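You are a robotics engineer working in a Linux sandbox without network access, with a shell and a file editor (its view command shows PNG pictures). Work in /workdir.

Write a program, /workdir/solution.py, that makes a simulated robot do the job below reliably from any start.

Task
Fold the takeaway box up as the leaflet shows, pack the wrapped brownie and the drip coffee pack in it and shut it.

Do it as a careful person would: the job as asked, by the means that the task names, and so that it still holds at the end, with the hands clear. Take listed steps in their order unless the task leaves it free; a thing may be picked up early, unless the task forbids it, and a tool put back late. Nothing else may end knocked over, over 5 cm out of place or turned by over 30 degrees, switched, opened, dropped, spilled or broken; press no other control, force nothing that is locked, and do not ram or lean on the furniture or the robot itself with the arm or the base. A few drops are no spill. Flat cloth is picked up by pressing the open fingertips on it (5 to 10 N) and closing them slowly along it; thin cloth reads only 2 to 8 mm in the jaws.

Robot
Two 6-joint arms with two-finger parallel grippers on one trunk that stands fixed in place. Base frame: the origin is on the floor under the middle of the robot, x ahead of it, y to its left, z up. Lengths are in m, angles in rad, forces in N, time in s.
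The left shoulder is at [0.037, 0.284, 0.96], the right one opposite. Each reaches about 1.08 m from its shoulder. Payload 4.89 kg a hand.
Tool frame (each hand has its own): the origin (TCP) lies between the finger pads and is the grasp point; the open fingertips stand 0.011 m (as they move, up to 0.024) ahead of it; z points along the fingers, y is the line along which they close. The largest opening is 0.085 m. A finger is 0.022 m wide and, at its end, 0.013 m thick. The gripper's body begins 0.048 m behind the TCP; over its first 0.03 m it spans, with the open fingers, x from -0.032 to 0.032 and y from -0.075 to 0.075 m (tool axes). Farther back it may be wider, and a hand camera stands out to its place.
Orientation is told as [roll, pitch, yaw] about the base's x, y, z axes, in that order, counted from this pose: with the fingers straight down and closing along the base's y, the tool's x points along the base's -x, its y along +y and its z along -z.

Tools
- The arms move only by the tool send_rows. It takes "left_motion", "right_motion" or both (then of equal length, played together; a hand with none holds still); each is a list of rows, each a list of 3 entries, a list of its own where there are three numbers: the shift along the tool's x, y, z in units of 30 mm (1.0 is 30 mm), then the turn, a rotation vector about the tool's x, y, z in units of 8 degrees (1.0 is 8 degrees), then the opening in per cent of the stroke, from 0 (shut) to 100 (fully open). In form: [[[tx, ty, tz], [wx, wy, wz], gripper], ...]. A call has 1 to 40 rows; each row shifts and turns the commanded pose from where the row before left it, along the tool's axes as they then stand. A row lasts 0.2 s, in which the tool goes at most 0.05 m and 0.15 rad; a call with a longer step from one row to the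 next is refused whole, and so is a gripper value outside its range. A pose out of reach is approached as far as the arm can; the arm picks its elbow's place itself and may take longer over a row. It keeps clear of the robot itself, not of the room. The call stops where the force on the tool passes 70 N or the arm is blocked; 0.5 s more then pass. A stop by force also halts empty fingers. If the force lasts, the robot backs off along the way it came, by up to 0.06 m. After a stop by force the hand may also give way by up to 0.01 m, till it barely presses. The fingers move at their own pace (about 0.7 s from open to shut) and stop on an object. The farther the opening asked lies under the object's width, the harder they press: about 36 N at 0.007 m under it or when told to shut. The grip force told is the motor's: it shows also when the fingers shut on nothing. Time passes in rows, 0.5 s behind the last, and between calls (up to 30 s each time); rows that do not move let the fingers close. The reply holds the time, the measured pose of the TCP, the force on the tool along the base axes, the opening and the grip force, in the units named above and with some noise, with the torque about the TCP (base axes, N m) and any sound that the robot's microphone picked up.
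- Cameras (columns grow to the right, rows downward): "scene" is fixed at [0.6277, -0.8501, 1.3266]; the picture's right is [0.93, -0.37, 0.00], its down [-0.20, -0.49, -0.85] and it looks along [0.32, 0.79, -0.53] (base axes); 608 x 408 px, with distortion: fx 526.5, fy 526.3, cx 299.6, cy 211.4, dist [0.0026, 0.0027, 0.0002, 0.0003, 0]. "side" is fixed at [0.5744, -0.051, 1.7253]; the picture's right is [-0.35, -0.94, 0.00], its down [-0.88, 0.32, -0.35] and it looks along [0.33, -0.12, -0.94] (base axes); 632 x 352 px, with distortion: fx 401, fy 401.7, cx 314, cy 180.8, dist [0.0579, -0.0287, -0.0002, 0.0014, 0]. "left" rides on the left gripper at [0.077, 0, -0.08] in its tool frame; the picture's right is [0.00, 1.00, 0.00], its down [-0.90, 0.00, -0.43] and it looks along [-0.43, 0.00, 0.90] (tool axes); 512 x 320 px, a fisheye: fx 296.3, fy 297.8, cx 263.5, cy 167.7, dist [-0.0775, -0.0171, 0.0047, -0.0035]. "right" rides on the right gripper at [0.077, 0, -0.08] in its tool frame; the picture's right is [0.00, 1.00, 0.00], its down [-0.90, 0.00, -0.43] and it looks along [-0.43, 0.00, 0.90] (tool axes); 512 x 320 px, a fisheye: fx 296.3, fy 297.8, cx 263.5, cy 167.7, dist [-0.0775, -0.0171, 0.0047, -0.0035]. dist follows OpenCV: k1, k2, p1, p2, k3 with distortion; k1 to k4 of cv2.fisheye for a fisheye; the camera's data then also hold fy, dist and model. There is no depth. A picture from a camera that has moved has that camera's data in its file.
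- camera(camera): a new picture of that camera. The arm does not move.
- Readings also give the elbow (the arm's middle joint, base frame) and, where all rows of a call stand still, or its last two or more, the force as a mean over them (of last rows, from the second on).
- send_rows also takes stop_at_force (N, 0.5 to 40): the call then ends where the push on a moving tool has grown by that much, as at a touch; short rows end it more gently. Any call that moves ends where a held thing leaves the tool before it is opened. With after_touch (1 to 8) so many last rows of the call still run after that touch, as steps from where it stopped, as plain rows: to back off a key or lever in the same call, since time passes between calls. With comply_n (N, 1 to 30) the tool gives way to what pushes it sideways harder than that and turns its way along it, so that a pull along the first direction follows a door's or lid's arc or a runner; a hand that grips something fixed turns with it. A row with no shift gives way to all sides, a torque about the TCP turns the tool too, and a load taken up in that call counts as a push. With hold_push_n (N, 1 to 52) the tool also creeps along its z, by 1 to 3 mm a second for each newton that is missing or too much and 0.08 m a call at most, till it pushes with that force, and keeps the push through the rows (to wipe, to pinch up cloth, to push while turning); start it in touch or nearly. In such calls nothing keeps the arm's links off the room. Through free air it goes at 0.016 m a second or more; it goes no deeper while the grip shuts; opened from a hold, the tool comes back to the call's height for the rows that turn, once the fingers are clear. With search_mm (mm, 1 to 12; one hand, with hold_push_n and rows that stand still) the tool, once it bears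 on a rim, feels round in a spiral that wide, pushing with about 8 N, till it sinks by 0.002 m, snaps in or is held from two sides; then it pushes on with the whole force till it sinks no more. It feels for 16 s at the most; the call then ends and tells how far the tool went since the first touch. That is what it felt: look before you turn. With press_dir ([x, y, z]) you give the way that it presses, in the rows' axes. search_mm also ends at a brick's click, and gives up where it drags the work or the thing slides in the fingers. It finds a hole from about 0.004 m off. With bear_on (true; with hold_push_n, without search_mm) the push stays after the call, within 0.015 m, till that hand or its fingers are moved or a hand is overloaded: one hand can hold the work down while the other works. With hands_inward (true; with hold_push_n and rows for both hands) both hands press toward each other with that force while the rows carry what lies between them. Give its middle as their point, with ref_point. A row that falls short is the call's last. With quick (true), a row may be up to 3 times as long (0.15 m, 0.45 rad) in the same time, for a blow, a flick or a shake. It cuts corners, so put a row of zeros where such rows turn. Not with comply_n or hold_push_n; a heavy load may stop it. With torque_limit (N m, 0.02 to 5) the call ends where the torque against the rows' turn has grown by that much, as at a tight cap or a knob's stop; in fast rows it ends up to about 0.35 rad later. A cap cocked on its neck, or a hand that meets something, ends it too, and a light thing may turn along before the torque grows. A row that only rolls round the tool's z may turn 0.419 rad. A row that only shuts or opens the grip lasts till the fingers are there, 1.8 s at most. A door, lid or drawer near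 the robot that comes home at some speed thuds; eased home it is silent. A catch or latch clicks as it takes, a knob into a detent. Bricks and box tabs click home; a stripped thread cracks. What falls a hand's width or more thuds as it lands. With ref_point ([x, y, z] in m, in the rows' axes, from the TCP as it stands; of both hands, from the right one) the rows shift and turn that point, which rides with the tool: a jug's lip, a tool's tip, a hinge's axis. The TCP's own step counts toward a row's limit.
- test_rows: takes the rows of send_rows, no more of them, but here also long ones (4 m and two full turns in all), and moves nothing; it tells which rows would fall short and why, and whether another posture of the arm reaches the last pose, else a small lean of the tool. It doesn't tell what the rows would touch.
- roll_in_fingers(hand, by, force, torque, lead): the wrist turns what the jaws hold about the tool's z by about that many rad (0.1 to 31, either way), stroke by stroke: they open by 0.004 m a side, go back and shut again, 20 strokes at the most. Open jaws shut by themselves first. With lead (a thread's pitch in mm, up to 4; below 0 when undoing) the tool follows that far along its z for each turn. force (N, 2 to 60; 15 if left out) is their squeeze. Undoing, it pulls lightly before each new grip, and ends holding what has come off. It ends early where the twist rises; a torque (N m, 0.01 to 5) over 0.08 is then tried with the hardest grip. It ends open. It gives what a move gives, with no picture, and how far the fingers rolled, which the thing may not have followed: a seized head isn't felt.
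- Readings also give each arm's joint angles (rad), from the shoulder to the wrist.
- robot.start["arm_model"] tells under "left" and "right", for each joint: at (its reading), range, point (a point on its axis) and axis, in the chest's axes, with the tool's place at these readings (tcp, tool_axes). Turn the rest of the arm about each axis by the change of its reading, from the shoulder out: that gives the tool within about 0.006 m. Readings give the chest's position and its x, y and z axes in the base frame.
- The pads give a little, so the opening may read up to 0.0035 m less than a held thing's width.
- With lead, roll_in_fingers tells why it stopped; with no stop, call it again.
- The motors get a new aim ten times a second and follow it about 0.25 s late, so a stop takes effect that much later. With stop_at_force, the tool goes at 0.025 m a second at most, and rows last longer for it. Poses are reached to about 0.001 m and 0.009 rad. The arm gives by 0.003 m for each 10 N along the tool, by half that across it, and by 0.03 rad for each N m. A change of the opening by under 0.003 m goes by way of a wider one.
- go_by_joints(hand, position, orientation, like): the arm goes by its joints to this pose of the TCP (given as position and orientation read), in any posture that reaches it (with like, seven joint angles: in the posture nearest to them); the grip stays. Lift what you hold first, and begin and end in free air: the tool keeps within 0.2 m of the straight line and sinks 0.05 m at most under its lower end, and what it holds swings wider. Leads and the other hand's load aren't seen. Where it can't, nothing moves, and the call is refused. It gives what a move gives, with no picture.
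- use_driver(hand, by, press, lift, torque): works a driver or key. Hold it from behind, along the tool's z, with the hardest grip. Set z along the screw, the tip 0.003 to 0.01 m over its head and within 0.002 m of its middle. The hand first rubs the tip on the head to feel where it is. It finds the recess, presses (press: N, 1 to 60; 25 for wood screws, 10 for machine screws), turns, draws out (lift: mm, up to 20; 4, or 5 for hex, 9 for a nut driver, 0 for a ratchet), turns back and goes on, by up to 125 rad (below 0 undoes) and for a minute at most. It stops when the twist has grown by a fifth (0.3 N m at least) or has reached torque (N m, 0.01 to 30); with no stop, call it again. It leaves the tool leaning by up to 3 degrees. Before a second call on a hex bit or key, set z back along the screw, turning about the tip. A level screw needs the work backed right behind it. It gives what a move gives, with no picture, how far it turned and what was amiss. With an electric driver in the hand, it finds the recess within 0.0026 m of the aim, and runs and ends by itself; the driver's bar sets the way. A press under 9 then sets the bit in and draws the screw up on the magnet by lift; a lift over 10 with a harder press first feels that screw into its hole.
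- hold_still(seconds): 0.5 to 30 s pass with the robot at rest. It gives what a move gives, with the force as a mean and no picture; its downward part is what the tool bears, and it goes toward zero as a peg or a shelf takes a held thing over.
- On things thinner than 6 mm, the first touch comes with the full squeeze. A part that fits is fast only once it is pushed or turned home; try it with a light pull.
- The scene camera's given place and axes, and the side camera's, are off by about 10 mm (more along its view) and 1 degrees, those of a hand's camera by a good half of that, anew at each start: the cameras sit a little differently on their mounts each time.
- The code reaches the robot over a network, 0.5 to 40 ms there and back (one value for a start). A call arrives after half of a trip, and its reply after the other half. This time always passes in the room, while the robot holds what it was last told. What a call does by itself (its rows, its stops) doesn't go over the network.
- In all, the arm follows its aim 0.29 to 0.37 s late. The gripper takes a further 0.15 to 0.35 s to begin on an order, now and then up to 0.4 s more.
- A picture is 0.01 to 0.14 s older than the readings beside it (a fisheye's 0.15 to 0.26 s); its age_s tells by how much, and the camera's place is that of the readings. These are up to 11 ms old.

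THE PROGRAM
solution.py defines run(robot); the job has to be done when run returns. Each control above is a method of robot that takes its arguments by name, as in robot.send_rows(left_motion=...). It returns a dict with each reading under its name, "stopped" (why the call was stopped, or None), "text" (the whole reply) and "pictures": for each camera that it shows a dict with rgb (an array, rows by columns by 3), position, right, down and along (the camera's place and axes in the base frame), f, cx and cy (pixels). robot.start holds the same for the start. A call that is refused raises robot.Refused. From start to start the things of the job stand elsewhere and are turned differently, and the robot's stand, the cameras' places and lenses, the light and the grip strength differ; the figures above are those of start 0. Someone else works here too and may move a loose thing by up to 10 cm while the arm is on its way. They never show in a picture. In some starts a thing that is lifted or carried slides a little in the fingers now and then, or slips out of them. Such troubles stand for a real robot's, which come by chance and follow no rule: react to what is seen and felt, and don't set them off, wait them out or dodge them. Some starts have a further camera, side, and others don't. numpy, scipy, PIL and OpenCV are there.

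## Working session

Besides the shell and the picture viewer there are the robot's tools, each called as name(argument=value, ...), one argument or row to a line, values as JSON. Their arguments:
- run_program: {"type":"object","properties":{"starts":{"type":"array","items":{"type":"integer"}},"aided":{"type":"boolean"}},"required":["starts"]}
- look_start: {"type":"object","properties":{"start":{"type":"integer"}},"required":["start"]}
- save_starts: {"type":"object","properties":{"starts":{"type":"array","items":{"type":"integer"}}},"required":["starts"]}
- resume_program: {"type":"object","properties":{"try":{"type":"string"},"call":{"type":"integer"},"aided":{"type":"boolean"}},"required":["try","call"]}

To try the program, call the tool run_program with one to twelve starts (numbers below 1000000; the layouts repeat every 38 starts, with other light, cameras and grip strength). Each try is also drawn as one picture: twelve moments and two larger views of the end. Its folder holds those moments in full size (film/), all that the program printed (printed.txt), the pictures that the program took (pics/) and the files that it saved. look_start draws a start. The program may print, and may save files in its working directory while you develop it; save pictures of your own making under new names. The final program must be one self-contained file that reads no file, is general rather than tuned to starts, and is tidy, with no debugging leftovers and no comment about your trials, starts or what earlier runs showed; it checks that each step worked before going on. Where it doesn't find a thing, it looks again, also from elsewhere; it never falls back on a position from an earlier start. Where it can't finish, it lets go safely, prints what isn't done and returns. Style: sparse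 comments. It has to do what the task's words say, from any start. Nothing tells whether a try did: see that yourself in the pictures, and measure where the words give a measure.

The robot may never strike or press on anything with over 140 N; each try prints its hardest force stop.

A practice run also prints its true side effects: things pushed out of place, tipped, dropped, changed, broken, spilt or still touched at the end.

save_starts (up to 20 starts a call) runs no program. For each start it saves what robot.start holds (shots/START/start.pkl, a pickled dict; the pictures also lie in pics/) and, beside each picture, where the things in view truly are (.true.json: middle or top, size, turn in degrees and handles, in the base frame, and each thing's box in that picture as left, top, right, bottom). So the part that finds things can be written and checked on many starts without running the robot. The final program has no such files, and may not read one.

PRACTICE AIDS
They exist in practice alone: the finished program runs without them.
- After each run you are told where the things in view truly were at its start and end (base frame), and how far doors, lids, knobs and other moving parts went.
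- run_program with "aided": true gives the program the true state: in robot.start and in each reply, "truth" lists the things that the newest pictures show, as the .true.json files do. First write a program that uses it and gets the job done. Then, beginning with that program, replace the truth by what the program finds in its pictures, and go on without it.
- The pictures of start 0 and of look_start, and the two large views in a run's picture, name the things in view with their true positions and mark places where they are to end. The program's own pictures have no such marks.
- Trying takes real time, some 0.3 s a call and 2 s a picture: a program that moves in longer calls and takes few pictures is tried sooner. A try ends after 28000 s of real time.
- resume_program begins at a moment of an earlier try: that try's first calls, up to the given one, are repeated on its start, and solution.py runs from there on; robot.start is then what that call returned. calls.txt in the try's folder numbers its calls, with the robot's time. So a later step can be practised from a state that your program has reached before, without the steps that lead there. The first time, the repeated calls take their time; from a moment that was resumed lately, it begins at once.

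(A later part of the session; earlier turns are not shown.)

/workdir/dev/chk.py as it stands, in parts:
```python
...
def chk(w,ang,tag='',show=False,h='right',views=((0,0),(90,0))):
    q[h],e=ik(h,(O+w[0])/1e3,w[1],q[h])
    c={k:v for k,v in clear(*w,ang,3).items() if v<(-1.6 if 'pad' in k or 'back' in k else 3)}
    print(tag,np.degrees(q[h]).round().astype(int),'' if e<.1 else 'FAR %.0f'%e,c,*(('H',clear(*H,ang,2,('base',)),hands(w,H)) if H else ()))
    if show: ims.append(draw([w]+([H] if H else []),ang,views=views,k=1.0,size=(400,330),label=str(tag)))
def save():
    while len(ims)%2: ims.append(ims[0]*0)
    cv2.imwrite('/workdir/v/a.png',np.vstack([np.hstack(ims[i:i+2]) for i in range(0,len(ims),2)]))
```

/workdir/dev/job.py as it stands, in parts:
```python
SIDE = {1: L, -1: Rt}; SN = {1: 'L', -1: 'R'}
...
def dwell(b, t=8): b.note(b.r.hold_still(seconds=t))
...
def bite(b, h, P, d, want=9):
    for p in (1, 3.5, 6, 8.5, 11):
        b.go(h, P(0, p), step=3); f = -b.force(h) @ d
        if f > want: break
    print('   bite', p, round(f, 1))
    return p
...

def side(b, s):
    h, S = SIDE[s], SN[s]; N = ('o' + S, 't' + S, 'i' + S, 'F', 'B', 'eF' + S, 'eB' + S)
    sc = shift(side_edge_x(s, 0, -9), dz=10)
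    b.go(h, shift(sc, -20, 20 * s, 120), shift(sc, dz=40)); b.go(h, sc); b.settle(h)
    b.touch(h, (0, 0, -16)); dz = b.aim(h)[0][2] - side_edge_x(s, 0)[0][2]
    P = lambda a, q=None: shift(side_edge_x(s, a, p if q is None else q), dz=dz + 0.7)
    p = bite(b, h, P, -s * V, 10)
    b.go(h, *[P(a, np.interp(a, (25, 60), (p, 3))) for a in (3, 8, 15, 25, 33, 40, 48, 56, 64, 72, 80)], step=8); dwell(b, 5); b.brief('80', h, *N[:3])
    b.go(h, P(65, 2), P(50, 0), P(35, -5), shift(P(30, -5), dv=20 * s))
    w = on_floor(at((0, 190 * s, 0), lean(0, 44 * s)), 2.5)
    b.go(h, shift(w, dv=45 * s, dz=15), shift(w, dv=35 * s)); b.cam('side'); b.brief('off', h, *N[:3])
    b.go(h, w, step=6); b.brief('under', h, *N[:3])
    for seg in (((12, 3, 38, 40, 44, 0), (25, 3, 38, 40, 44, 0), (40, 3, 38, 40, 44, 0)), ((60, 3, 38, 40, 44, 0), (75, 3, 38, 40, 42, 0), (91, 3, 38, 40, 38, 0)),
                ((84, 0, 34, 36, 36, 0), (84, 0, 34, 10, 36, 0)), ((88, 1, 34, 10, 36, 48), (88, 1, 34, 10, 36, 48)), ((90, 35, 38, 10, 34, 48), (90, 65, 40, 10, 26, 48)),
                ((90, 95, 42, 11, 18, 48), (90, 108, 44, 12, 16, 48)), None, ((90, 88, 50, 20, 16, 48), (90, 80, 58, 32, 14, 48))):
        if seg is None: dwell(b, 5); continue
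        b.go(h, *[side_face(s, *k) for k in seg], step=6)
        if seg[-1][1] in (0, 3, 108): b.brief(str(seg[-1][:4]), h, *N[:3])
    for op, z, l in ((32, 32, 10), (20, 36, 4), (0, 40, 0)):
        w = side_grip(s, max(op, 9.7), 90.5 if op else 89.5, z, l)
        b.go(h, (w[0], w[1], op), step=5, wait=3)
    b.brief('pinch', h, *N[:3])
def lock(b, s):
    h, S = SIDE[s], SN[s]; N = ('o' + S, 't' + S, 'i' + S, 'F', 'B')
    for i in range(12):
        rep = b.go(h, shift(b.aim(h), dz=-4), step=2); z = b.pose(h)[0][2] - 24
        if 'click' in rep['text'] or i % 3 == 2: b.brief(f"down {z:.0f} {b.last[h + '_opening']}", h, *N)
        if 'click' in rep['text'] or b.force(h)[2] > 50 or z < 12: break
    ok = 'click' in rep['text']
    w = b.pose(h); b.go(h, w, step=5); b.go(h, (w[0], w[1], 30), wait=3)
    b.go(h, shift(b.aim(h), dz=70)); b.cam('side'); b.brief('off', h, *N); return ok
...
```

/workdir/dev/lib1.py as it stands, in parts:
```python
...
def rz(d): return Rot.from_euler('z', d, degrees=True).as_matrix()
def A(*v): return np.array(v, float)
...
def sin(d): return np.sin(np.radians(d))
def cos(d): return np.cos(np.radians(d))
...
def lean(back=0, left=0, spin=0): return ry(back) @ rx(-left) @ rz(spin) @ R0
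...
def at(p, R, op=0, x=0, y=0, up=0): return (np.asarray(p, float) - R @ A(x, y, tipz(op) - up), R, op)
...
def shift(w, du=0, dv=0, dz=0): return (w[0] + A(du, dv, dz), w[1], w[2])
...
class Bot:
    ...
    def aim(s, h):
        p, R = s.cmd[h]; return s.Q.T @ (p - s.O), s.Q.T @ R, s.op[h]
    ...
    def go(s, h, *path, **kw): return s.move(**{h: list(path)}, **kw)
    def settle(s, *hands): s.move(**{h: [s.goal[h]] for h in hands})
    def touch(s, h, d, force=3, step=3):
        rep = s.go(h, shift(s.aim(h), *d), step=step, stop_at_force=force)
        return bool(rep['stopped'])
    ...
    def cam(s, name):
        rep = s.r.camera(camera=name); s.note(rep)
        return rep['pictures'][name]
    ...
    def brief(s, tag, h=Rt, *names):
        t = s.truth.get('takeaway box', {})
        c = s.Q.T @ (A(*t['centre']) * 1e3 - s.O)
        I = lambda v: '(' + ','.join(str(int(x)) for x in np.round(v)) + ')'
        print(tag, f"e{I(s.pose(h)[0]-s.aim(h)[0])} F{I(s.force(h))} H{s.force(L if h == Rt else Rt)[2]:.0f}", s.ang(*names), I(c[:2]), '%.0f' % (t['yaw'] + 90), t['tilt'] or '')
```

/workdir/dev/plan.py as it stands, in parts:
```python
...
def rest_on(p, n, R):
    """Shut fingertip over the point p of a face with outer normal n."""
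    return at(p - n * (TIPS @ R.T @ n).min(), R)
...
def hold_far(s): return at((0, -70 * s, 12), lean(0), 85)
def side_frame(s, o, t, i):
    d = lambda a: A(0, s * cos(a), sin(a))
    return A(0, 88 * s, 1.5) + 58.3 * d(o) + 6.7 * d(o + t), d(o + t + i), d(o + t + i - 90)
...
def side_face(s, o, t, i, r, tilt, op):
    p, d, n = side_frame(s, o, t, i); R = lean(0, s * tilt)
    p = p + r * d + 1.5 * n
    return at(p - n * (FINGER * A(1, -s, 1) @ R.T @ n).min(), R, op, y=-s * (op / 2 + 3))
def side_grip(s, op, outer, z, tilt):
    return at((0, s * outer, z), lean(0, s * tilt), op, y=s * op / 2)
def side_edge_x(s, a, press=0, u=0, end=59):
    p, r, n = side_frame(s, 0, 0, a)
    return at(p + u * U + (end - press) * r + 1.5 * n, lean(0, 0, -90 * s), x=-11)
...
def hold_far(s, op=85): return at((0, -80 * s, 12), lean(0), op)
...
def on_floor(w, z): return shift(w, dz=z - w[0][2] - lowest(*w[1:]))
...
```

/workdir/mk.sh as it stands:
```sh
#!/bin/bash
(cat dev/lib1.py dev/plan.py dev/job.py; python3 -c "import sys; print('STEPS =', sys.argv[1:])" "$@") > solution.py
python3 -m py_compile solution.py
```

View /workdir/start0/pics/000_scene.png

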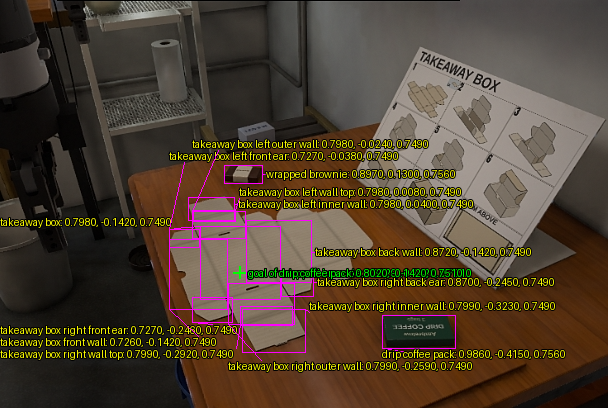

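```bash
cd /workdir; cat runs/048_start2/printed.txt | tail -50; echo ------; cat runs/050_start2/printed.txt | tail -40; cat tools.py; cat dev/e23.py; cat dev/chk.py
```

```text
-- left_ears(b)
swap e(0,0,0) F(0,-1,1) H-1 tL=1 B=84 F=86 eBR=92 lid=-45 eFR=94 (-1,0) 2 
off e(0,1,0) F(0,0,0) H34 eFL=90 B=84 F=85 (0,0) 2 
off e(0,0,0) F(1,0,-1) H34 eBL=91 B=86 F=85 (0,0) 2 
-- nudge(b,1)
off e(0,0,0) F(0,0,1) H34 eBL=91 B=93 F=93 eBR=92 lid=-43 eFR=94 (0,0) 2 
-- side(b,1)
   bite 6 16.4
off e(1,-1,0) F(0,0,0) H33 oL=0 tL=1 iL=18 (1,-1) 2 
(40, 3, 26, 46) e(1,0,0) F(-1,0,0) H34 oL=36 tL=7 iL=28 (0,-1) 2 
(91, 3, 26, 46) e(0,-1,0) F(0,0,1) H34 oL=89 tL=6 iL=27 (0,-1) 2 
(84, 0, 22, 10) e(1,0,1) F(-1,1,0) H34 oL=82 tL=4 iL=23 (0,-1) 2 
(88, 0, 22, 10) e(0,0,0) F(0,0,0) H34 oL=87 tL=3 iL=22 (0,-1) 2 
(90, 65, 30, 10) e(0,-1,2) F(-2,2,4) H34 oL=90 tL=50 iL=33 (0,-1) 2 
(90, 108, 36, 12) e(0,-1,3) F(1,0,5) H32 oL=87 tL=86 iL=43 (0,-1) 2 
(90, 80, 58, 32) e(-1,-1,1) F(1,-1,1) H33 oL=87 tL=90 iL=42 (0,-1) 2 
op 32 e(1,0,0) F(1,-1,1) H34 oL=88 tL=89 iL=47 (0,-1) 2 
op 20 e(1,0,0) F(0,0,1) H35 oL=88 tL=87 iL=66 (0,0) 2 
op 0 e(0,0,0) F(1,-2,2) H34 oL=89 tL=72 iL=102 (0,0) 2 
-- lock(b,1)
down 40 0.0092 e(0,0,12) F(-7,0,26) H34 oL=90 tL=70 B=91 F=91 iL=110 (0,0) 2 
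   > heard: click
down 38 0.0095 e(0,0,14) F(-8,4,32) H35 oL=90 tL=80 B=91 F=91 iL=100 (0,0) 2 
off e(0,1,0) F(-1,0,0) H36 oL=90 tL=80 B=91 F=91 iL=99 (0,0) 2 
-- swap(b)
held e(0,0,0) F(2,0,35) H-1 oL=90 eBL=90 eFL=90 tR=1 tL=81 B=91 F=91 iL=98 wL=1 lid=-44 (0,0) 2 
[  2.5  -5.  -14.2]
-- side(b,-1)
   bite 11 7.5
off e(0,0,0) F(0,1,-1) H35 iR=17 tR=1 oR=0 (0,8) 2 
(40, 3, 26, 46) e(0,0,0) F(0,0,0) H34 iR=16 tR=-0 oR=0 (0,8) 2 
(91, 3, 26, 46) e(0,0,0) F(0,0,0) H32  (0,8) 2 
(84, 0, 22, 10) e(0,0,0) F(0,1,0) H33 tR=-0 oR=0 (0,8) 2 
(88, 0, 22, 10) e(-1,1,0) F(0,0,0) H34 iR=16 tR=-0 oR=0 (0,8) 2 
(90, 65, 30, 10) e(0,-1,0) F(0,0,0) H34 tR=-0 oR=0 (0,8) 2 
(90, 108, 36, 12) e(1,0,0) F(1,1,0) H34 tR=-0 oR=0 (0,8) 2 
(90, 80, 58, 32) e(0,0,0) F(1,0,0) H34 tR=-0 oR=0 (0,8) 2 
op 32 e(0,0,0) F(1,1,-1) H34 tR=-0 oR=0 (0,8) 2 
op 20 e(0,0,0) F(0,0,0) H34 tR=-0 oR=0 (0,8) 2 
op 0 e(1,1,0) F(0,3,0) H32 tR=-0 oR=0 (-1,7) 2 
-- lock(b,-1)
down 40 0.0043 e(0,2,12) F(-4,4,23) H35 tR=-0 oR=0 B=91 F=91 (0,7) 2 
down 32 0.0034 e(2,4,16) F(-7,7,35) H33 tR=-0 oR=0 B=91 F=91 (0,7) 2 
down 22 0.0034 e(3,4,18) F(-1,8,35) H35 tR=-0 oR=0 B=91 F=91 (0,7) 2 
down 10 0.0034 e(3,4,18) F(0,8,34) H33 tR=-0 oR=0 B=91 F=91 (0,7) 2 
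off e(1,0,0) F(0,0,-1) H36 oR=0 B=91 F=91 (-1,7) 2 
------
-- left_ears(b)
swap e(0,0,0) F(0,-1,1) H-1 tL=1 B=84 F=86 eBR=92 lid=-45 eFR=94 (-2,1) 2 
off e(0,0,-1) F(0,0,0) H35 eFL=92 B=84 F=87 (1,0) 2 
off e(-1,-1,1) F(0,0,0) H34 eBL=90 B=86 F=87 (1,0) 2 
-- nudge(b,1)
off e(0,0,0) F(0,0,0) H34 eBL=90 B=93 F=93 eBR=92 lid=-43 eFR=94 (1,0) 2 
-- side(b,1)
   bite 6 15.9
80 e(0,0,0) F(0,1,-1) H34 oL=6 tL=13 iL=58 (1,-1) 2 
off e(1,-1,1) F(0,0,0) H34 oL=1 tL=1 iL=31 (1,-1) 2 
under e(0,0,0) F(0,0,0) H34 oL=2 tL=2 iL=33 (1,-1) 2 
(40, 3, 38, 40) e(-1,-1,1) F(-1,0,-1) H33 oL=31 tL=8 iL=49 (1,-1) 2 
(91, 3, 38, 40) e(1,0,0) F(0,1,0) H35 oL=80 tL=9 iL=52 (1,-1) 2 
(84, 0, 34, 10) e(0,1,1) F(0,1,2) H34 oL=62 tL=12 iL=71 (1,-1) 2 
(90, 108, 44, 12) e(-1,0,0) F(1,1,1) H34 oL=16 tL=8 iL=132 (1,-1) 2 
pinch e(0,0,-1) F(2,1,1) H35 oL=27 tL=5 iL=142 (1,-1) 2 
-- lock(b,1)
down 39 0.0032 e(0,-1,11) F(-8,2,23) H36 oL=28 tL=5 B=93 F=93 iL=142 (1,-1) 2 
down 33 0.0032 e(1,-1,17) F(-6,2,35) H34 oL=29 tL=6 B=93 F=93 iL=147 (1,-1) 2 
down 22 0.0032 e(2,-1,19) F(-3,4,36) H35 oL=29 tL=11 B=93 F=93 iL=155 (1,-1) 2 
down 10 0.0032 e(4,-1,18) F(-3,1,37) H34 oL=27 tL=25 B=93 F=93 iL=154 (1,-1) 2 
off e(0,0,2) F(0,0,0) H36 oL=27 tL=10 B=93 F=93 iL=93 (1,-1) 2 
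import json, pickle, glob, os
import numpy as np, cv2
from PIL import Image
def truth(s):
    d={}
    for f in glob.glob(f'shots/{s}/pics/*.true.json'):
        for t in json.load(open(f))['things']: d[t['name']]=t
    return d
def up(path,out,k=2,crop=None):
    im=Image.open(path)
    if crop: im=im.crop(crop)
    im.resize((int(im.width*k),int(im.height*k)),Image.LANCZOS).save(out)
def sheet(paths,out,cols=3,k=1.0):
    ims=[Image.open(p).convert('RGB') if isinstance(p,str) else Image.fromarray(p) for p in paths]
    w=max(i.width for i in ims); h=max(i.height for i in ims)
    w=int(w*k);h=int(h*k)
    S=Image.new('RGB',(w*cols,h*((len(ims)+cols-1)//cols)))
    for n,i in enumerate(ims):
        S.paste(i.resize((int(i.width*k),int(i.height*k)),Image.LANCZOS),(n%cols*w,n//cols*h))
    S.save(out)
def loadpic(path):
    c=json.load(open(path.replace('.png','.json')))
    for k in ('position','right','down','along','dist'): c[k]=np.array(c[k],float)
    c['rgb']=np.array(Image.open(path).convert('RGB'))
    return c
def project(c,P):
    P=np.asarray(P,float); d=P-c['position']
    x,y,z=d@c['right'],d@c['down'],d@c['along']
    k=c['dist']
    if c['model']=='fisheye':
        r=np.hypot(x,y)+1e-12; t=np.arctan2(r,z); t2=t*t
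        s=t*(1+t2*(k[0]+t2*(k[1]+t2*(k[2]+t2*k[3]))))/r
        s=np.where(t<1.15,s,1e3)
        a,b=x*s,y*s
    else:
        a,b=x/z,y/z; r2=a*a+b*b; s=1+r2*(k[0]+r2*(k[1]+r2*k[4]))
        a,b=a*s+2*k[2]*a*b+k[3]*(r2+2*a*a), b*s+k[2]*(r2+2*b*b)+2*k[3]*a*b
    return np.stack([c['f']*a+c['cx'],c['fy']*b+c['cy']],-1)
def ortho(c,o,ex,ey,xr,yr,res):
    xs=np.arange(xr[0],xr[1],res); ys=np.arange(yr[0],yr[1],res)
    P=np.asarray(o)+xs[None,:,None]*np.asarray(ex)+ys[:,None,None]*np.asarray(ey)
    uv=project(c,P).astype(np.float32)
    return cv2.remap(c['rgb'],uv[...,0],uv[...,1],cv2.INTER_CUBIC)
def grid(im,xr,yr,res,st=0.01):
    im=im.copy()
    o=im.copy()
    for x in np.arange(np.ceil(xr[0]/st)*st,xr[1],st):
        i=int(round((x-xr[0])/res)); cv2.line(o,(i,0),(i,im.shape[0]),(0,0,255),1)
    for y in np.arange(np.ceil(yr[0]/st)*st,yr[1],st):
        i=int(round((y-yr[0])/res)); cv2.line(o,(0,i),(im.shape[1],i),(0,0,255),1)
    im=cv2.addWeighted(im,0.75,o,0.25,0)
    for x in np.arange(np.ceil(xr[0]/st/2)*st*2,xr[1],2*st):
        cv2.putText(im,'%d'%round(x*1000),(int((x-xr[0])/res)-10,12),0,0.4,(255,255,255),1)
    for y in np.arange(np.ceil(yr[0]/st/2)*st*2,yr[1],2*st):
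        cv2.putText(im,'%d'%round(y*1000),(0,int((y-yr[0])/res)+4),0,0.4,(255,255,255),1)
    return im
def run(robot):
    b = Bot(robot); b.locate(); s = -1; N = ('oR', 'tR', 'iR', 'F', 'B', 'eFR')
    b.go(L, shift(b.aim(L), dz=8)); b.go(L, shift(hold_far(s), dv=8)); b.bear(L, 35); b.locate()
    w = cage(s, 22, 48, 80, 45)
    b.go(Rt, shift(b.aim(Rt), dv=40 * s, dz=20), shift(w, dv=35 * s, dz=35), w)
    for seg in (((35, 46, 80, 45), (50, 42, 80, 45), (70, 36, 80, 42), (90, 32, 80, 42)), ((90, 32, 56, 40),), ((90, 30, 42, 22),), ((90, 27, 30, 8),), ((90, 25, 18, 3),)):
        b.go(Rt, *[cage(s, *k) for k in seg], step=8, wait=1); b.brief(str(seg[-1]), Rt, *N)
    w = cage(s, 90, 24, 9.7, 0)
    b.go(Rt, (w[0], w[1], 0), step=5, wait=4); b.brief('shut', Rt, *N); print('   ', b.last['right_opening'], b.last['right_grasp_force'])
    b.go(Rt, shift(b.aim(Rt), dz=-4), step=2, wait=1); b.brief('down', Rt, *N)
    w = b.pose(Rt); b.go(Rt, (w[0], w[1], 30), wait=3); b.brief('open', Rt, *N)
    b.go(Rt, shift(b.aim(Rt), dz=70)); b.cam('right'); b.brief('off', Rt, *N)
import sys; sys.path[:0]=['/workdir','/workdir/dev']
from model import *
exec(open('/workdir/dev/lib1.py').read()); exec(open('/workdir/dev/plan.py').read())
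O=A(700,-40,748); q={'left':None,'right':None}; ims=[]; H=None
def chk(w,ang,tag='',show=False,h='right',views=((0,0),(90,0))):
    q[h],e=ik(h,(O+w[0])/1e3,w[1],q[h])
    c={k:v for k,v in clear(*w,ang,3).items() if v<(-1.6 if 'pad' in k or 'back' in k else 3)}
    print(tag,np.degrees(q[h]).round().astype(int),'' if e<.1 else 'FAR %.0f'%e,c,*(('H',clear(*H,ang,2,('base',)),hands(w,H)) if H else ()))
    if show: ims.append(draw([w]+([H] if H else []),ang,views=views,k=1.0,size=(400,330),label=str(tag)))
def save():
    while len(ims)%2: ims.append(ims[0]*0)
    cv2.imwrite('/workdir/v/a.png',np.vstack([np.hstack(ims[i:i+2]) for i in range(0,len(ims),2)]))
```

```bash
cd /workdir; cat dev/model.py | head -102; cat >> dev/plan.py <<'EOF'
def side_tip_x(s, o, i, r):
    p, d, n = side_frame(s, o, 0, i)
    return at(p + r * d + 1.5 * n, lean(0, 0, -90 * s), x=-11)
EOF
```

```text
"""Offline geometry (mm, box frame): panels, gripper boxes, IK, clearance, drawing."""
import pickle, numpy as np, cv2
from scipy.spatial.transform import Rotation as Rot
from scipy.optimize import least_squares
exec(open('/workdir/dev/lib0.py').read().split('class Bot')[0])
def mir(P,su=1,sv=1): return [(su*a,sv*b) for a,b in P]
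PAN={}
def panel(n,par,piv,ax,poly): PAN[n]=(par,A(piv[0],piv[1],1.5),A(*ax),np.array(poly,float))
panel('base',None,(0,0),(1,0,0),[(-44,-88),(44,-88),(44,88),(-44,88)])
panel('F','base',(-44,0),(0,1,0),[(-44,-86.5),(-102.3,-86.5),(-102.3,86.5),(-44,86.5)])
panel('B','base',(44,0),(0,-1,0),[(44,-86.5),(102,-86.5),(102,86.5),(44,86.5)])
panel('lid','B',(102,0),(0,-1,0),[(102,-78),(186.5,-78),(186.5,78),(102,78)])
panel('flap','lid',(186.5,0),(0,-1,0),[(186.5,-73),(222,-73),(233,-66),(238,-53),(238,53),(233,66),(222,73),(186.5,73)])
for s,n in ((1,'L'),(-1,'R')):
    ear=[(46.5,85),(100.5,85),(100,101),(84,125.5),(46.5,125.5)]
    panel('eF'+n,'F',(0,85*s),(s,0,0),mir(ear,-1,s)); panel('eB'+n,'B',(0,85*s),(s,0,0),mir(ear,1,s))
    panel('o'+n,'base',(0,88*s),(s,0,0),mir([(-45.5,88),(45.5,88),(45.5,146.3),(-45.5,146.3)],1,s))
    panel('t'+n,'o'+n,(0,146.3*s),(s,0,0),mir([(-42,146.3),(42,146.3),(42,153),(-42,153)],1,s))
    panel('i'+n,'t'+n,(0,153*s),(s,0,0),mir([(-41.5,153),(41.5,153),(38.5,209.5),(-38.5,209.5)],1,s))
    panel('w'+n,'lid',(0,77*s),(s,0,0),mir([(104,77),(179,77),(163,127),(150,125),(128,113),(111,95)],1,s))
def poses(ang):
    T={}
    for n,(par,piv,ax,poly) in PAN.items():
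        R=Rot.from_rotvec(ax*np.radians(ang.get(n,0))).as_matrix(); t=piv-R@piv
        if par: Rp,tp=T[par]; R,t=Rp@R,Rp@t+tp
        T[n]=(R,t)
    return T
_S={}
def samples(n,st=3):
    if n not in _S:
        p=PAN[n][3]; o=[]
        for a,b in zip(p,np.roll(p,-1,0)):
            k=int(np.linalg.norm(b-a)/2)+1; o+=list(a+(b-a)*np.arange(k)[:,None]/k)
        lo,hi=p.min(0),p.max(0)
        o+=[(x,y) for x in np.arange(lo[0],hi[0],st) for y in np.arange(lo[1],hi[1],st) if cv2.pointPolygonTest(p.astype(np.float32),(float(x),float(y)),False)>0]
        o=np.array(o); _S[n]=np.c_[o,np.full(len(o),1.5)]
    return _S[n]
def tipz(op): return np.interp(op,[0,20.6,42.9,64,85],[23.9,24.0,22.0,17.9,10.9])
def hand_boxes(op):
    h=op/2; t=tipz(op); B={}
    for s,n in ((1,'+'),(-1,'-')):
        def bx(k,x,y0,y1,z0,z1): B[k+n]=(A(-x,min(s*y0,s*y1),z0),A(x,max(s*y0,s*y1),z1))
        bx('pad',11,h,h+6.35,t-37.5,t); bx('back',9,h+6.35,h+13,t-37.5,t-4)
        bx('fol',13.5,h+6,h+34,t-62,t-30); bx('kn',19,10,h+20,-80,t-40); bx('cpl',9,30,63+op/7,-90,-42)
    B['palm']=(A(-32,-42,-100),A(32,42,-48)); B['body']=(A(-40,-40,-200),A(40,40,-100)); B['wrist']=(A(-50,-50,-290),A(50,50,-190))
    B['cam']=(A(30,-22,-125),A(96,22,-78)); B['side']=(A(-58,-25,-125),A(-30,25,-80))
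    return B
def boxdist(P,lo,hi):
    d=np.maximum(lo-P,P-hi); return np.linalg.norm(np.maximum(d,0),axis=1)+np.minimum(d.max(1),0)
def hand_pts(op,st=8):
    o=[]
    for lo,hi in hand_boxes(op).values():
        g=np.stack(np.meshgrid(*[np.linspace(a,b,int((b-a)/st)+2) for a,b in zip(lo,hi)],indexing='ij'),-1).reshape(-1,3)
        o.append(g[((g==lo)|(g==hi)).any(1)])
    return np.vstack(o)
def clear(tcp,R,op,ang,lim=4,skip=()):
    out={}; T=poses(ang); B=hand_boxes(op)
    for n,(Rp,tp) in T.items():
        if n in skip: continue
        P=(samples(n)@Rp.T+tp-tcp)@R
        for k,(lo,hi) in B.items():
            d=boxdist(P,lo,hi).min()-1.5
            if d<lim: out[n+':'+k]=round(float(d),1)
    for k,(lo,hi) in B.items():
        z=tcp[2]+np.minimum(R[2]*lo,R[2]*hi).sum()
        if z<lim and k[:3]!='pad': out['board:'+k]=round(float(z),1)
    return out
def hands(a,b):
    P=(hand_pts(a[2])@a[1].T+a[0]-b[0])@b[1]
    return min((round(float(boxdist(P,lo,hi).min()),1),k) for k,(lo,hi) in hand_boxes(b[2]).items())
ARM=pickle.load(open('/workdir/shots/2/start.pkl','rb'))['arm_model']
J=[0,1,3,4,5,6]
def fk(h,q):
    m=ARM[h]; R=np.eye(3); t=np.zeros(3); pts=[]
    for j,a in zip(J,q):
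        p=A(*m['point'][j]); pts.append(R@p+t+A(0,0,.96))
        Rj=Rot.from_rotvec(unit(m['axis'][j])*(a-m['at'][j])).as_matrix()
        t=R@(p-Rj@p)+t; R=R@Rj
    return R@A(*m['tcp'])+t+A(0,0,.96),R@np.array(m['tool_axes']).T,np.array(pts)
def ik(h,p,R,q0=None):
    m=ARM[h]; rg=np.array(m['range'])[J]
    q0=np.array(m['at'])[J] if q0 is None else q0
    def f(q):
        a,b,_=fk(h,q); return np.r_[a-p,0.2*Rot.from_matrix(b@R.T).as_rotvec()]
    r=least_squares(f,q0,bounds=(rg[:,0],rg[:,1]),max_nfev=60)
    return r.x,np.linalg.norm(r.fun)*1000
def draw(items,ang,views=((0,0),(90,0),(0,90)),k=1.1,size=(520,420),label=''):
    """items: [(tcp,R,op)], views: (azimuth, elevation); azimuth 0 looks along +u"""
    out=[]
    for az,el in views:
        V=rz(az)@ry(el); fw,lf,upv=V.T
        pr=lambda P:np.c_[size[0]/2-k*(P@lf),size[1]*(0.88 if el<60 else 0.5)-k*(P@upv)]
        im=np.full((size[1],size[0],3),255,np.uint8); F=[]
        for n,(Rp,tp) in poses(ang).items():
            p=PAN[n][3]; P=np.c_[p,np.full(len(p),1.5)]@Rp.T+tp; F.append((P,(150,90,0)))
        for (tcp,R,op),c in zip(items,((200,0,0),(0,0,200),(0,140,0))):
            for lo,hi in hand_boxes(op).values():
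                F.append((np.array([[x,y,z] for x in (lo[0],hi[0]) for y in (lo[1],hi[1]) for z in (lo[2],hi[2])])@R.T+tcp,c))
        for P,c in F:
            hll=cv2.convexHull((pr(P)*16).astype(np.int32)); o=im.copy(); cv2.fillConvexPoly(o,hll,c,cv2.LINE_AA,4); im=cv2.addWeighted(im,.88,o,.12,0); cv2.polylines(im,[hll],True,c,1,cv2.LINE_AA,4)
        cv2.putText(im,label,(4,14),0,.5,(0,0,0),1); out.append(im)
    return np.hstack(out)
```

```bash
cd /workdir; cat > /tmp/c.py <<'EOF'
exec(open('/workdir/dev/chk.py').read())
s=1; H=hold_far(1); base=dict(F=92,B=92,lid=-44,eFL=90,eFR=90,eBL=90,eBR=90)
for o,i,r in ((0,45,57),(45,45,56),(90,35,48)):
    chk(side_tip_x(s,o,i,r),{**base,'oL':o,'iL':i},(o,i),o==90,'left')
for o,i,tilt,op in ((42,20,66,0),(52,20,66,0),(52,12,66,0),(70,20,52,0),(90,20,36,0),(90,20,36,48)):
    chk(side_face(s,o,0,i,8,tilt,op),{**base,'oL':o,'iL':i},(o,i,tilt),o in(42,90),'left')
save()
EOF
python3 /tmp/c.py
```

```text
(0, 45) [ 10  38  89 127  90 -80]  {} H {} (155.5, 'cpl+')
(45, 45) [ 15  37  81 118  90 -75]  {} H {} (118.5, 'wrist')
(90, 35) [ 21  41  73 114  90 -69]  {} H {} (44.7, 'wrist')
(42, 20, 66) [ -6  47  99 133  25 -14]  {'iL:fol-': -0.5} H {} (148.3, 'fol+')
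(52, 20, 66) [ -5  47  99 134  24 -12]  {} H {} (137.6, 'fol+')
(52, 12, 66) [ -5  47  99 134  24 -12]  {'iL:fol-': 0.6} H {} (139.6, 'fol+')
(70, 20, 52) [  0  42  97 139  38   0]  {} H {} (115.4, 'fol+')
(90, 20, 36) [  7  39  93 137  54   9]  {} H {} (86.4, 'cpl+')
(90, 20, 36) [  5  40  94 138  54   7]  {} H {} (86.4, 'cpl+')
```

View /workdir/v/a.png

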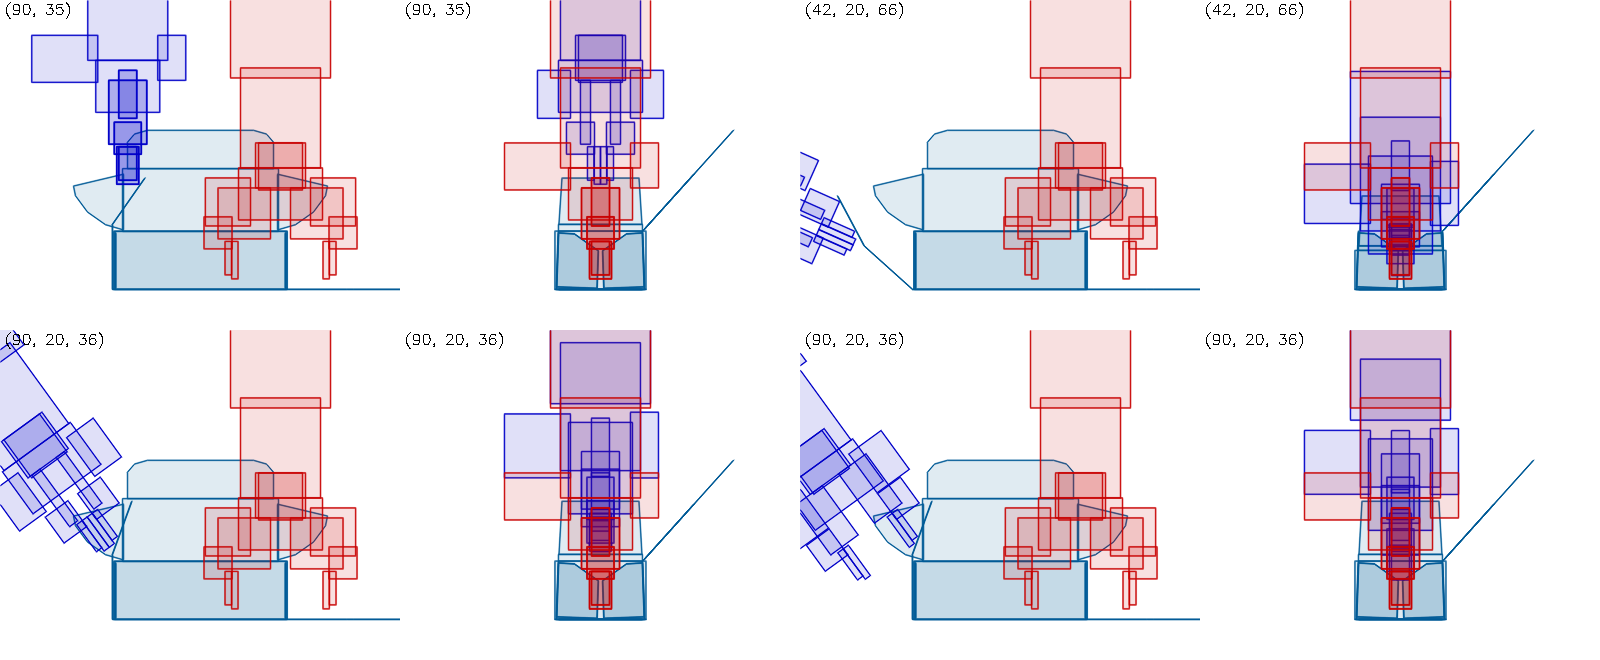

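```bash
cd /workdir; python3 - <<'EOF'
s=open('dev/job.py').read()
a=s.index('def side(b, s):'); e=s.index('def lock(b, s):')
new='''def side(b, s):
    h, S = SIDE[s], SN[s]; N = ('o' + S, 't' + S, 'i' + S)
    sc = shift(side_edge_x(s, 0, -9), dz=10)
    b.go(h, shift(sc, -20, 20 * s, 120), shift(sc, dz=40)); b.go(h, sc); b.settle(h)
    b.touch(h, (0, 0, -16)); dz = b.aim(h)[0][2] - side_edge_x(s, 0)[0][2]
    P = lambda o, i, q: shift(side_tip_x(s, o, i, 59 - q), dz=dz + 0.7)
    p = bite(b, h, lambda a, q: P(0, 0, q), -s * V, 10)
    b.go(h, *[P(0, a, np.interp(a, (25, 60), (p, 3))) for a in (3, 8, 15, 25, 33, 40, 48)], step=8); b.brief('bite', h, *N)
    for seg in (((8, 48, 5), (16, 48, 5), (26, 48, 5)), ((36, 48, 5), (48, 46, 6)), ((60, 44, 8), (75, 42, 10), (90, 42, 11))):
        b.go(h, *[P(*k) for k in seg], step=8); b.brief(str(seg[-1]), h, *N)
    dwell(b)
    b.go(h, P(70, 30, 11), P(50, 20, 11), shift(P(45, 15, 11), dv=25 * s))
    w = side_face(s, 40, 0, 10, 8, 66, 0)
    b.go(h, shift(w, dv=70 * s, dz=50), shift(w, dv=30 * s, dz=-5)); b.cam('side'); b.brief('off', h, *N)
    for seg in (((40, 0, 15, 8, 66, 0), (52, 0, 20, 8, 66, 0), (62, 0, 20, 8, 60, 0)), ((72, 0, 20, 8, 52, 0), (82, 0, 20, 8, 44, 0), (88, 1, 22, 8, 38, 0)),
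                ((88, 1, 22, 8, 38, 48), (88, 1, 22, 8, 38, 48)), ((90, 35, 28, 8, 36, 48), (90, 65, 30, 9, 30, 48)),
                ((90, 95, 32, 10, 20, 48), (90, 108, 36, 11, 16, 48)), None, ((90, 88, 48, 20, 16, 48), (90, 80, 58, 32, 14, 48))):
        if seg is None: dwell(b, 5); continue
        b.go(h, *[side_face(s, *k) for k in seg], step=6); b.brief(str(seg[-1][:4]), h, *N)
    for op, z, l in ((32, 32, 10), (20, 36, 4), (0, 40, 0)):
        w = side_grip(s, max(op, 9.7), 90.5 if op else 89.5, z, l)
        b.go(h, (w[0], w[1], op), step=5, wait=3)
    b.brief('pinch', h, *N)
'''
open('dev/job.py','w').write(s[:a]+new+s[e:])
EOF
./mk.sh 'left_ears(b)' 'nudge(b,1)' 'side(b,1)' 'lock(b,1)' 'swap(b)' 'side(b,-1)' 'lock(b,-1)' 'park(b)'
```

```text
(no output)
```

resume_program(
  try="043_start2",
  call=79,
  aided=true,
)

```text
start 2: the program ran to its end; ended at 314 s after 67 calls; force stops 0; side effects: takeaway box is still touched; takeaway box right side is still touched; picture: runs/051_start2/film.png
truly, at the start (base frame, m): takeaway box middle [0.75, -0.04, 0.749], turned -90.0 degrees; wrapped brownie middle [0.855, 0.251, 0.756], turned 109.0 degrees; takeaway box inside top [0.754, -0.04, 0.751], turned -90.0 degrees; drip coffee pack middle [0.904, -0.25, 0.756], turned -167.0 degrees; takeaway box left inner wall middle [0.75, 0.141, 0.749], turned to -0.0 degrees (shut 90.0, open 0.0); takeaway box left wall top middle [0.75, 0.11, 0.749], turned to -0.0 degrees (shut 90.0, open 0.0); takeaway box left front ear middle [0.679, 0.064, 0.749], turned to -0.0 degrees (shut 90.0, open 0.0); takeaway box right inner wall middle [0.75, -0.221, 0.749], turned to -0.0 degrees (shut 90.0, open 0.0); takeaway box left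 outer wall middle [0.75, 0.078, 0.749], turned to 0.0 degrees (shut 90.0, open 0.0); takeaway box right front ear middle [0.679, -0.144, 0.749], turned to -0.0 degrees (shut 90.0, open 0.0); takeaway box right wall top middle [0.75, -0.19, 0.749], turned to -0.0 degrees (shut 90.0, open 0.0); takeaway box right outer wall middle [0.75, -0.158, 0.749], turned to 0.0 degrees (shut 90.0, open 0.0); takeaway box left back ear middle [0.821, 0.064, 0.749], turned to 0.0 degrees (shut 90.0, open 0.0); takeaway box right back ear middle [0.821, -0.144, 0.749], turned to 0.0 degrees (shut 90.0, open 0.0); takeaway box front wall middle [0.677, -0.04, 0.749], turned to 0.0 degrees (shut 90.0, open 0.0); takeaway box left lid wing middle [0.894, 0.058, 0.749], turned to 0.0 degrees (shut 90.0, open 0.0)
truly, at the end (base frame, m): takeaway box middle [0.698, -0.047, 0.749], turned -87.0 degrees; wrapped brownie middle [0.855, 0.252, 0.756], turned 109.0 degrees; takeaway box inside top [0.702, -0.047, 0.751], turned -87.0 degrees; drip coffee pack middle [0.904, -0.249, 0.756], turned -167.0 degrees; takeaway box right back ear middle [0.727, -0.13, 0.776], turned to 91.7 degrees (shut 90.0, open 0.0); takeaway box right front ear middle [0.678, -0.132, 0.777], turned to 94.1 degrees (shut 90.0, open 0.0); takeaway box right outer wall middle [0.705, -0.164, 0.749], turned to -0.0 degrees (shut 90.0, open 0.0); takeaway box left lid wing middle [0.761, 0.054, 0.839], turned to 1.3 degrees (shut 90.0, open 0.0); takeaway box right wall top middle [0.706, -0.197, 0.749], turned to 0.7 degrees (shut 90.0, open 0.0); takeaway box left front ear middle [0.666, 0.047, 0.777], turned to 56.2 degrees (shut 90.0, open 0.0); takeaway box back wall middle [0.741, -0.045, 0.779], turned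 to 92.8 degrees (shut 90.0, open 0.0); takeaway box front wall middle [0.655, -0.049, 0.778], turned to 90.8 degrees (shut 90.0, open 0.0); takeaway box left back ear middle [0.749, 0.054, 0.777], turned to -44.4 degrees (shut 90.0, open 0.0); takeaway box left outer wall middle [0.692, 0.07, 0.749], turned to -0.0 degrees (shut 90.0, open 0.0); takeaway box right lid wing middle [0.772, -0.141, 0.839], turned to 0.1 degrees (shut 90.0, open 0.0); takeaway box right inner wall middle [0.708, -0.228, 0.75], turned to -0.0 degrees (shut 90.0, open 0.0)
truly, parts that move: takeaway box left inner wall turns from 90 (shut) to 0 (open) degrees: -0 at the start, -0 to 15.8 on the way, 0 at the end; takeaway box left wall top turns from 90 (shut) to 0 (open) degrees: -0 at the start, -0 to 18.8 on the way, 2.7 at the end; takeaway box left front ear turns from 90 (shut) to 0 (open) degrees: -0 at the start, -39 to 96.8 on the way, 56.2 at the end; takeaway box right inner wall turns from 90 (shut) to 0 (open) degrees: -0 at the start, -0 to -0 on the way, -0 at the end; takeaway box left outer wall turns from 90 (shut) to 0 (open) degrees: 0 at the start, 0 to 2.6 on the way, -0 at the end; takeaway box right front ear turns from 90 (shut) to 0 (open) degrees: -0 at the start, -0 to 94.3 on the way, 94.1 at the end; takeaway box right wall top turns from 90 (shut) to 0 (open) degrees: -0 at the start, -0 to 0.7 on the way, 0.7 at the end; takeaway box right outer wall turns from 90 (shut) to 0 (open) degrees: 0 at the start, -0.1 to 0 on the way, -0 at the end
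-- left_ears(b)
swap e(0,1,0) F(0,-1,1) H-1 tL=1 B=84 F=86 eBR=92 lid=-45 eFR=94 (-2,1) 2 
off e(1,0,-1) F(-1,0,-1) H34 eFL=56 B=84 F=92 (-1,-14) 3 
off e(-1,0,1) F(0,0,0) H34 eBL=-44 eFL=56 B=84 F=92 (-1,-11) 3 
-- nudge(b,1)
off e(1,0,0) F(0,0,0) H33 eBL=-44 B=93 F=94 eBR=92 lid=-43 eFR=94 (0,-10) 3 
-- side(b,1)
   bite 11 3.0
bite e(1,1,1) F(1,4,2) H33 oL=3 tL=19 iL=16 (0,-9) 3 
(26, 48, 5) e(0,0,0) F(0,0,0) H34 tL=3 iL=-0 (0,-9) 3 
(48, 46, 6) e(0,0,0) F(1,0,0) H34 tL=3 (0,-9) 3 
(90, 42, 11) e(0,1,0) F(0,1,0) H33  (0,-9) 3 
off e(-1,0,1) F(0,0,0) H34 oL=-0 tL=3 iL=-0 (0,-9) 3 
(62, 0, 20, 8) e(0,0,-1) F(0,0,-1) H34 oL=-0 tL=3 iL=-0 (0,-9) 3 
(88, 1, 22, 8) e(1,-1,1) F(0,0,0) H32 oL=-0 tL=3 (0,-9) 3 
(88, 1, 22, 8) e(1,0,0) F(0,0,1) H34 oL=-0 tL=3 iL=-0 (0,-9) 3 
(90, 65, 30, 9) e(0,0,0) F(0,0,0) H34 oL=-0 tL=3 iL=-0 (0,-9) 3 
(90, 108, 36, 11) e(0,-1,-1) F(-1,1,0) H33 oL=-0 tL=3 iL=-0 (0,-9) 3 
(90, 80, 58, 32) e(0,0,-1) F(0,1,-1) H34 oL=-0 tL=3 iL=0 (-1,-8) 3 
pinch e(0,0,0) F(0,0,-1) H33 oL=-0 tL=3 (-1,-8) 3 
-- lock(b,1)
down 28 0.0 e(0,0,0) F(0,0,0) H34 oL=-0 tL=3 B=93 F=91 iL=0 (-1,-8) 3 
down 16 0.0 e(0,0,0) F(0,1,0) H34 oL=-0 tL=3 B=93 F=91 iL=0 (-1,-8) 3 
off e(0,0,0) F(1,0,0) H33 oL=-0 B=93 F=91 (-1,-8) 3
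```

```bash
cd /workdir; ls runs/051_start2/film runs/051_start2/pics; sed -n 78,110p runs/051_start2/calls.txt | cut -c1-200; sed -n 78,104p runs/050_start2/calls.txt | cut -c1-200
```

```text
runs/051_start2/film:
00_170s.png
01_180s.png
02_193s.png
03_204s.png
04_217s.png
05_232s.png
06_245s.png
07_260s.png
08_275s.png
09_290s.png
10_306s.png
11_314s.png

runs/051_start2/pics:
116_side.json
116_side.png
158_side.json
158_side.png
182_side.json
182_side.png
78 170.8 s hold_still
79 172.7 s send_rows
80 173.7 s send_rows
81 175.3 s send_rows
82 176.3 s send_rows
83 178.1 s send_rows
84 179.5 s send_rows
85 180.3 s send_rows
86 181.9 s send_rows
87 184.2 s send_rows
88 185.4 s send_rows
89 185.4 s camera
90 187.8 s send_rows
91 188.9 s send_rows
92 193.1 s send_rows
93 195.9 s send_rows
94 204.5 s hold_still
95 207.3 s send_rows
96 209.2 s send_rows
97 211.1 s send_rows
98 214.5 s send_rows
99 217.3 s send_rows
100 225.8 s hold_still
101 228.7 s send_rows
102 232.1 s send_rows
103 234.2 s send_rows
104 235.5 s send_rows
105 238.9 s send_rows
106 242.4 s send_rows
107 245.0 s send_rows
108 249.4 s send_rows
109 250.4 s send_rows
110 251.2 s send_rows
78 170.8 s hold_still
79 172.7 s send_rows
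80 173.7 s send_rows
81 175.3 s send_rows
82 176.3 s send_rows
83 178.9 s send_rows
84 181.2 s send_rows
85 182.0 s send_rows
86 183.7 s send_rows
87 185.9 s send_rows
88 187.1 s send_rows
89 187.1 s camera
90 189.6 s send_rows
91 190.6 s send_rows
92 194.8 s send_rows
93 197.7 s send_rows
94 206.2 s hold_still
95 209.0 s send_rows
96 210.8 s send_rows
97 212.7 s send_rows
98 216.9 s send_rows
99 219.7 s send_rows
100 228.2 s hold_still
101 231.1 s send_rows
102 234.6 s send_rows
103 236.6 s send_rows
104 238.1 s send_rows
```

View /workdir/runs/051_start2/film.png

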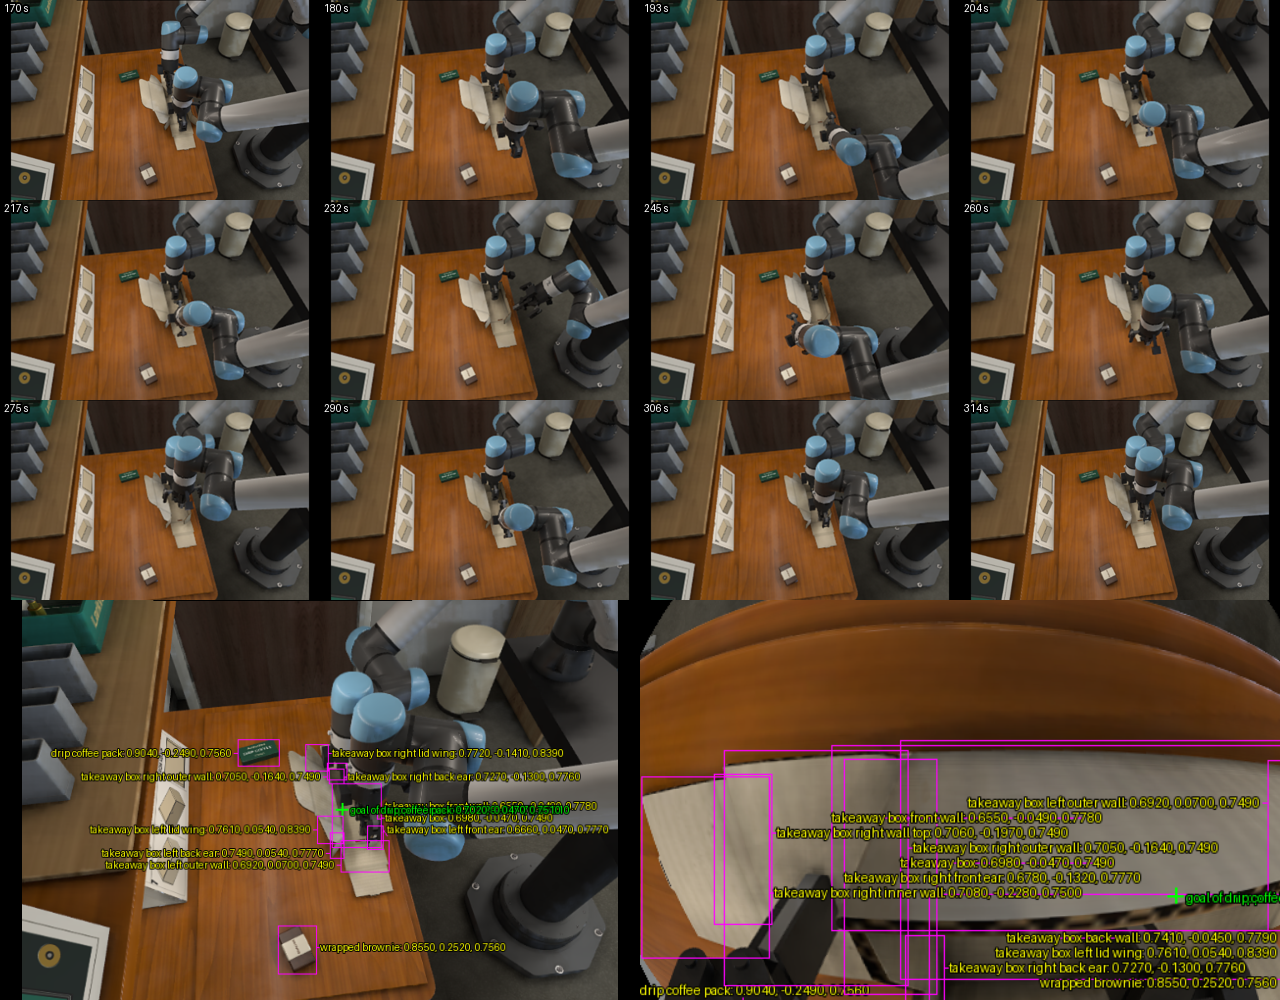

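```bash
cd /workdir; cat >> dev/plan.py <<'EOF'
def ear_push(k, s, E, W=90):
    """k: +1 back wall, -1 front wall; s: +1 left, -1 right."""
    if E < -12:
        end = lambda E: 40 * A(-k * sin(E), s * cos(E), 0)
        return shift(ear_push(k, s, -12), *(end(E) - end(-12)))
    h, n = A(k * cos(W), 0, sin(W)), A(-k * sin(W), 0, cos(W))
    d, m = cos(E) * s * V + sin(E) * n, sin(E) * s * V - cos(E) * n
    R = rz(-k * s * np.interp(E, (0, 60), (14, 0))) @ lean(-k * np.interp(E, (60, 130), (0, 6)), s * np.interp(E, (0, 60, 130), (50, 44, 28)))
    w = rest_on(A(44 * k, 85 * s, 1.5) + 10 * h + np.interp(E, (0, 90), (30, 27)) * d + 1.5 * m, m, R)
    return on_floor(w, np.interp(E, (50, 110), (6, 13)))
EOF
cat > /tmp/c.py <<'EOF'
exec(open('/workdir/dev/chk.py').read())
s=1; H=hold_far(1); base=dict(F=86,B=86,lid=-44,eFL=-40,eFR=90,eBL=-44,eBR=90)
w=ear_push(1,s,-62); w=shift(w,du=10)
for dv in (45,30,15,0): chk(shift(w,dv=dv),base,dv,False,'left')
for E in (-62,-50,-44,-30,-12,0,30,60,90,120,150):
    chk(ear_push(1,s,E),{**base,'eBL':max(E,-44)},E,E in(-44,0),'left',views=((0,0),(0,90)))
save()
EOF
python3 /tmp/c.py
```

```text
45 [ -1  59  64 107  42 -22]  {} H {} (157.5, 'fol+')
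30 [  1  60  64 108  42 -20]  {} H {} (144.6, 'fol+')
15 [  2  60  63 109  42 -19]  {'wL:cpl-': -2.1} H {} (132.2, 'fol+')
0 [  3  61  63 110  41 -17]  {'wL:cpl-': -4.6, 'wL:palm': -1.8} H {} (120.4, 'fol+')
-62 [  3  59  65 111  41 -17]  {'wL:cpl-': -10.2, 'wL:palm': -3.7} H {} (114.3, 'fol+')
-50 [  2  59  67 112  41 -18]  {'eBL:fol-': 1.9, 'wL:cpl-': -10.5, 'wL:palm': 0.6} H {} (117.5, 'fol+')
-44 [  2  58  68 112  41 -18]  {'eBL:pad-': -1.7, 'wL:cpl-': -8.7, 'wL:palm': 2.6} H {} (118.6, 'fol+')
-30 [  2  57  70 112  42 -19]  {'eBL:pad-': -1.7, 'wL:cpl-': -3.1} H {} (120.2, 'fol+')
-12 [  1  56  73 114  42 -19]  {'eBL:fol-': 2.7} H {} (120.0, 'fol+')
0 [  1  55  74 114  42 -20]  {} H {} (121.4, 'fol+')
30 [  1  51  84 129  43  -8]  {} H {} (117.8, 'fol+')
60 [  3  48  91 142  46   4]  {} H {} (107.4, 'fol+')
90 [  6  46  92 145  53   8]  {'eBL:fol-': 1.8} H {} (88.9, 'cpl+')
120 [ 10  45  92 148  61  11]  {} H {} (66.9, 'cpl+')
150 [ 12  45  90 147  64  13]  {} H {} (48.5, 'cpl+')
```

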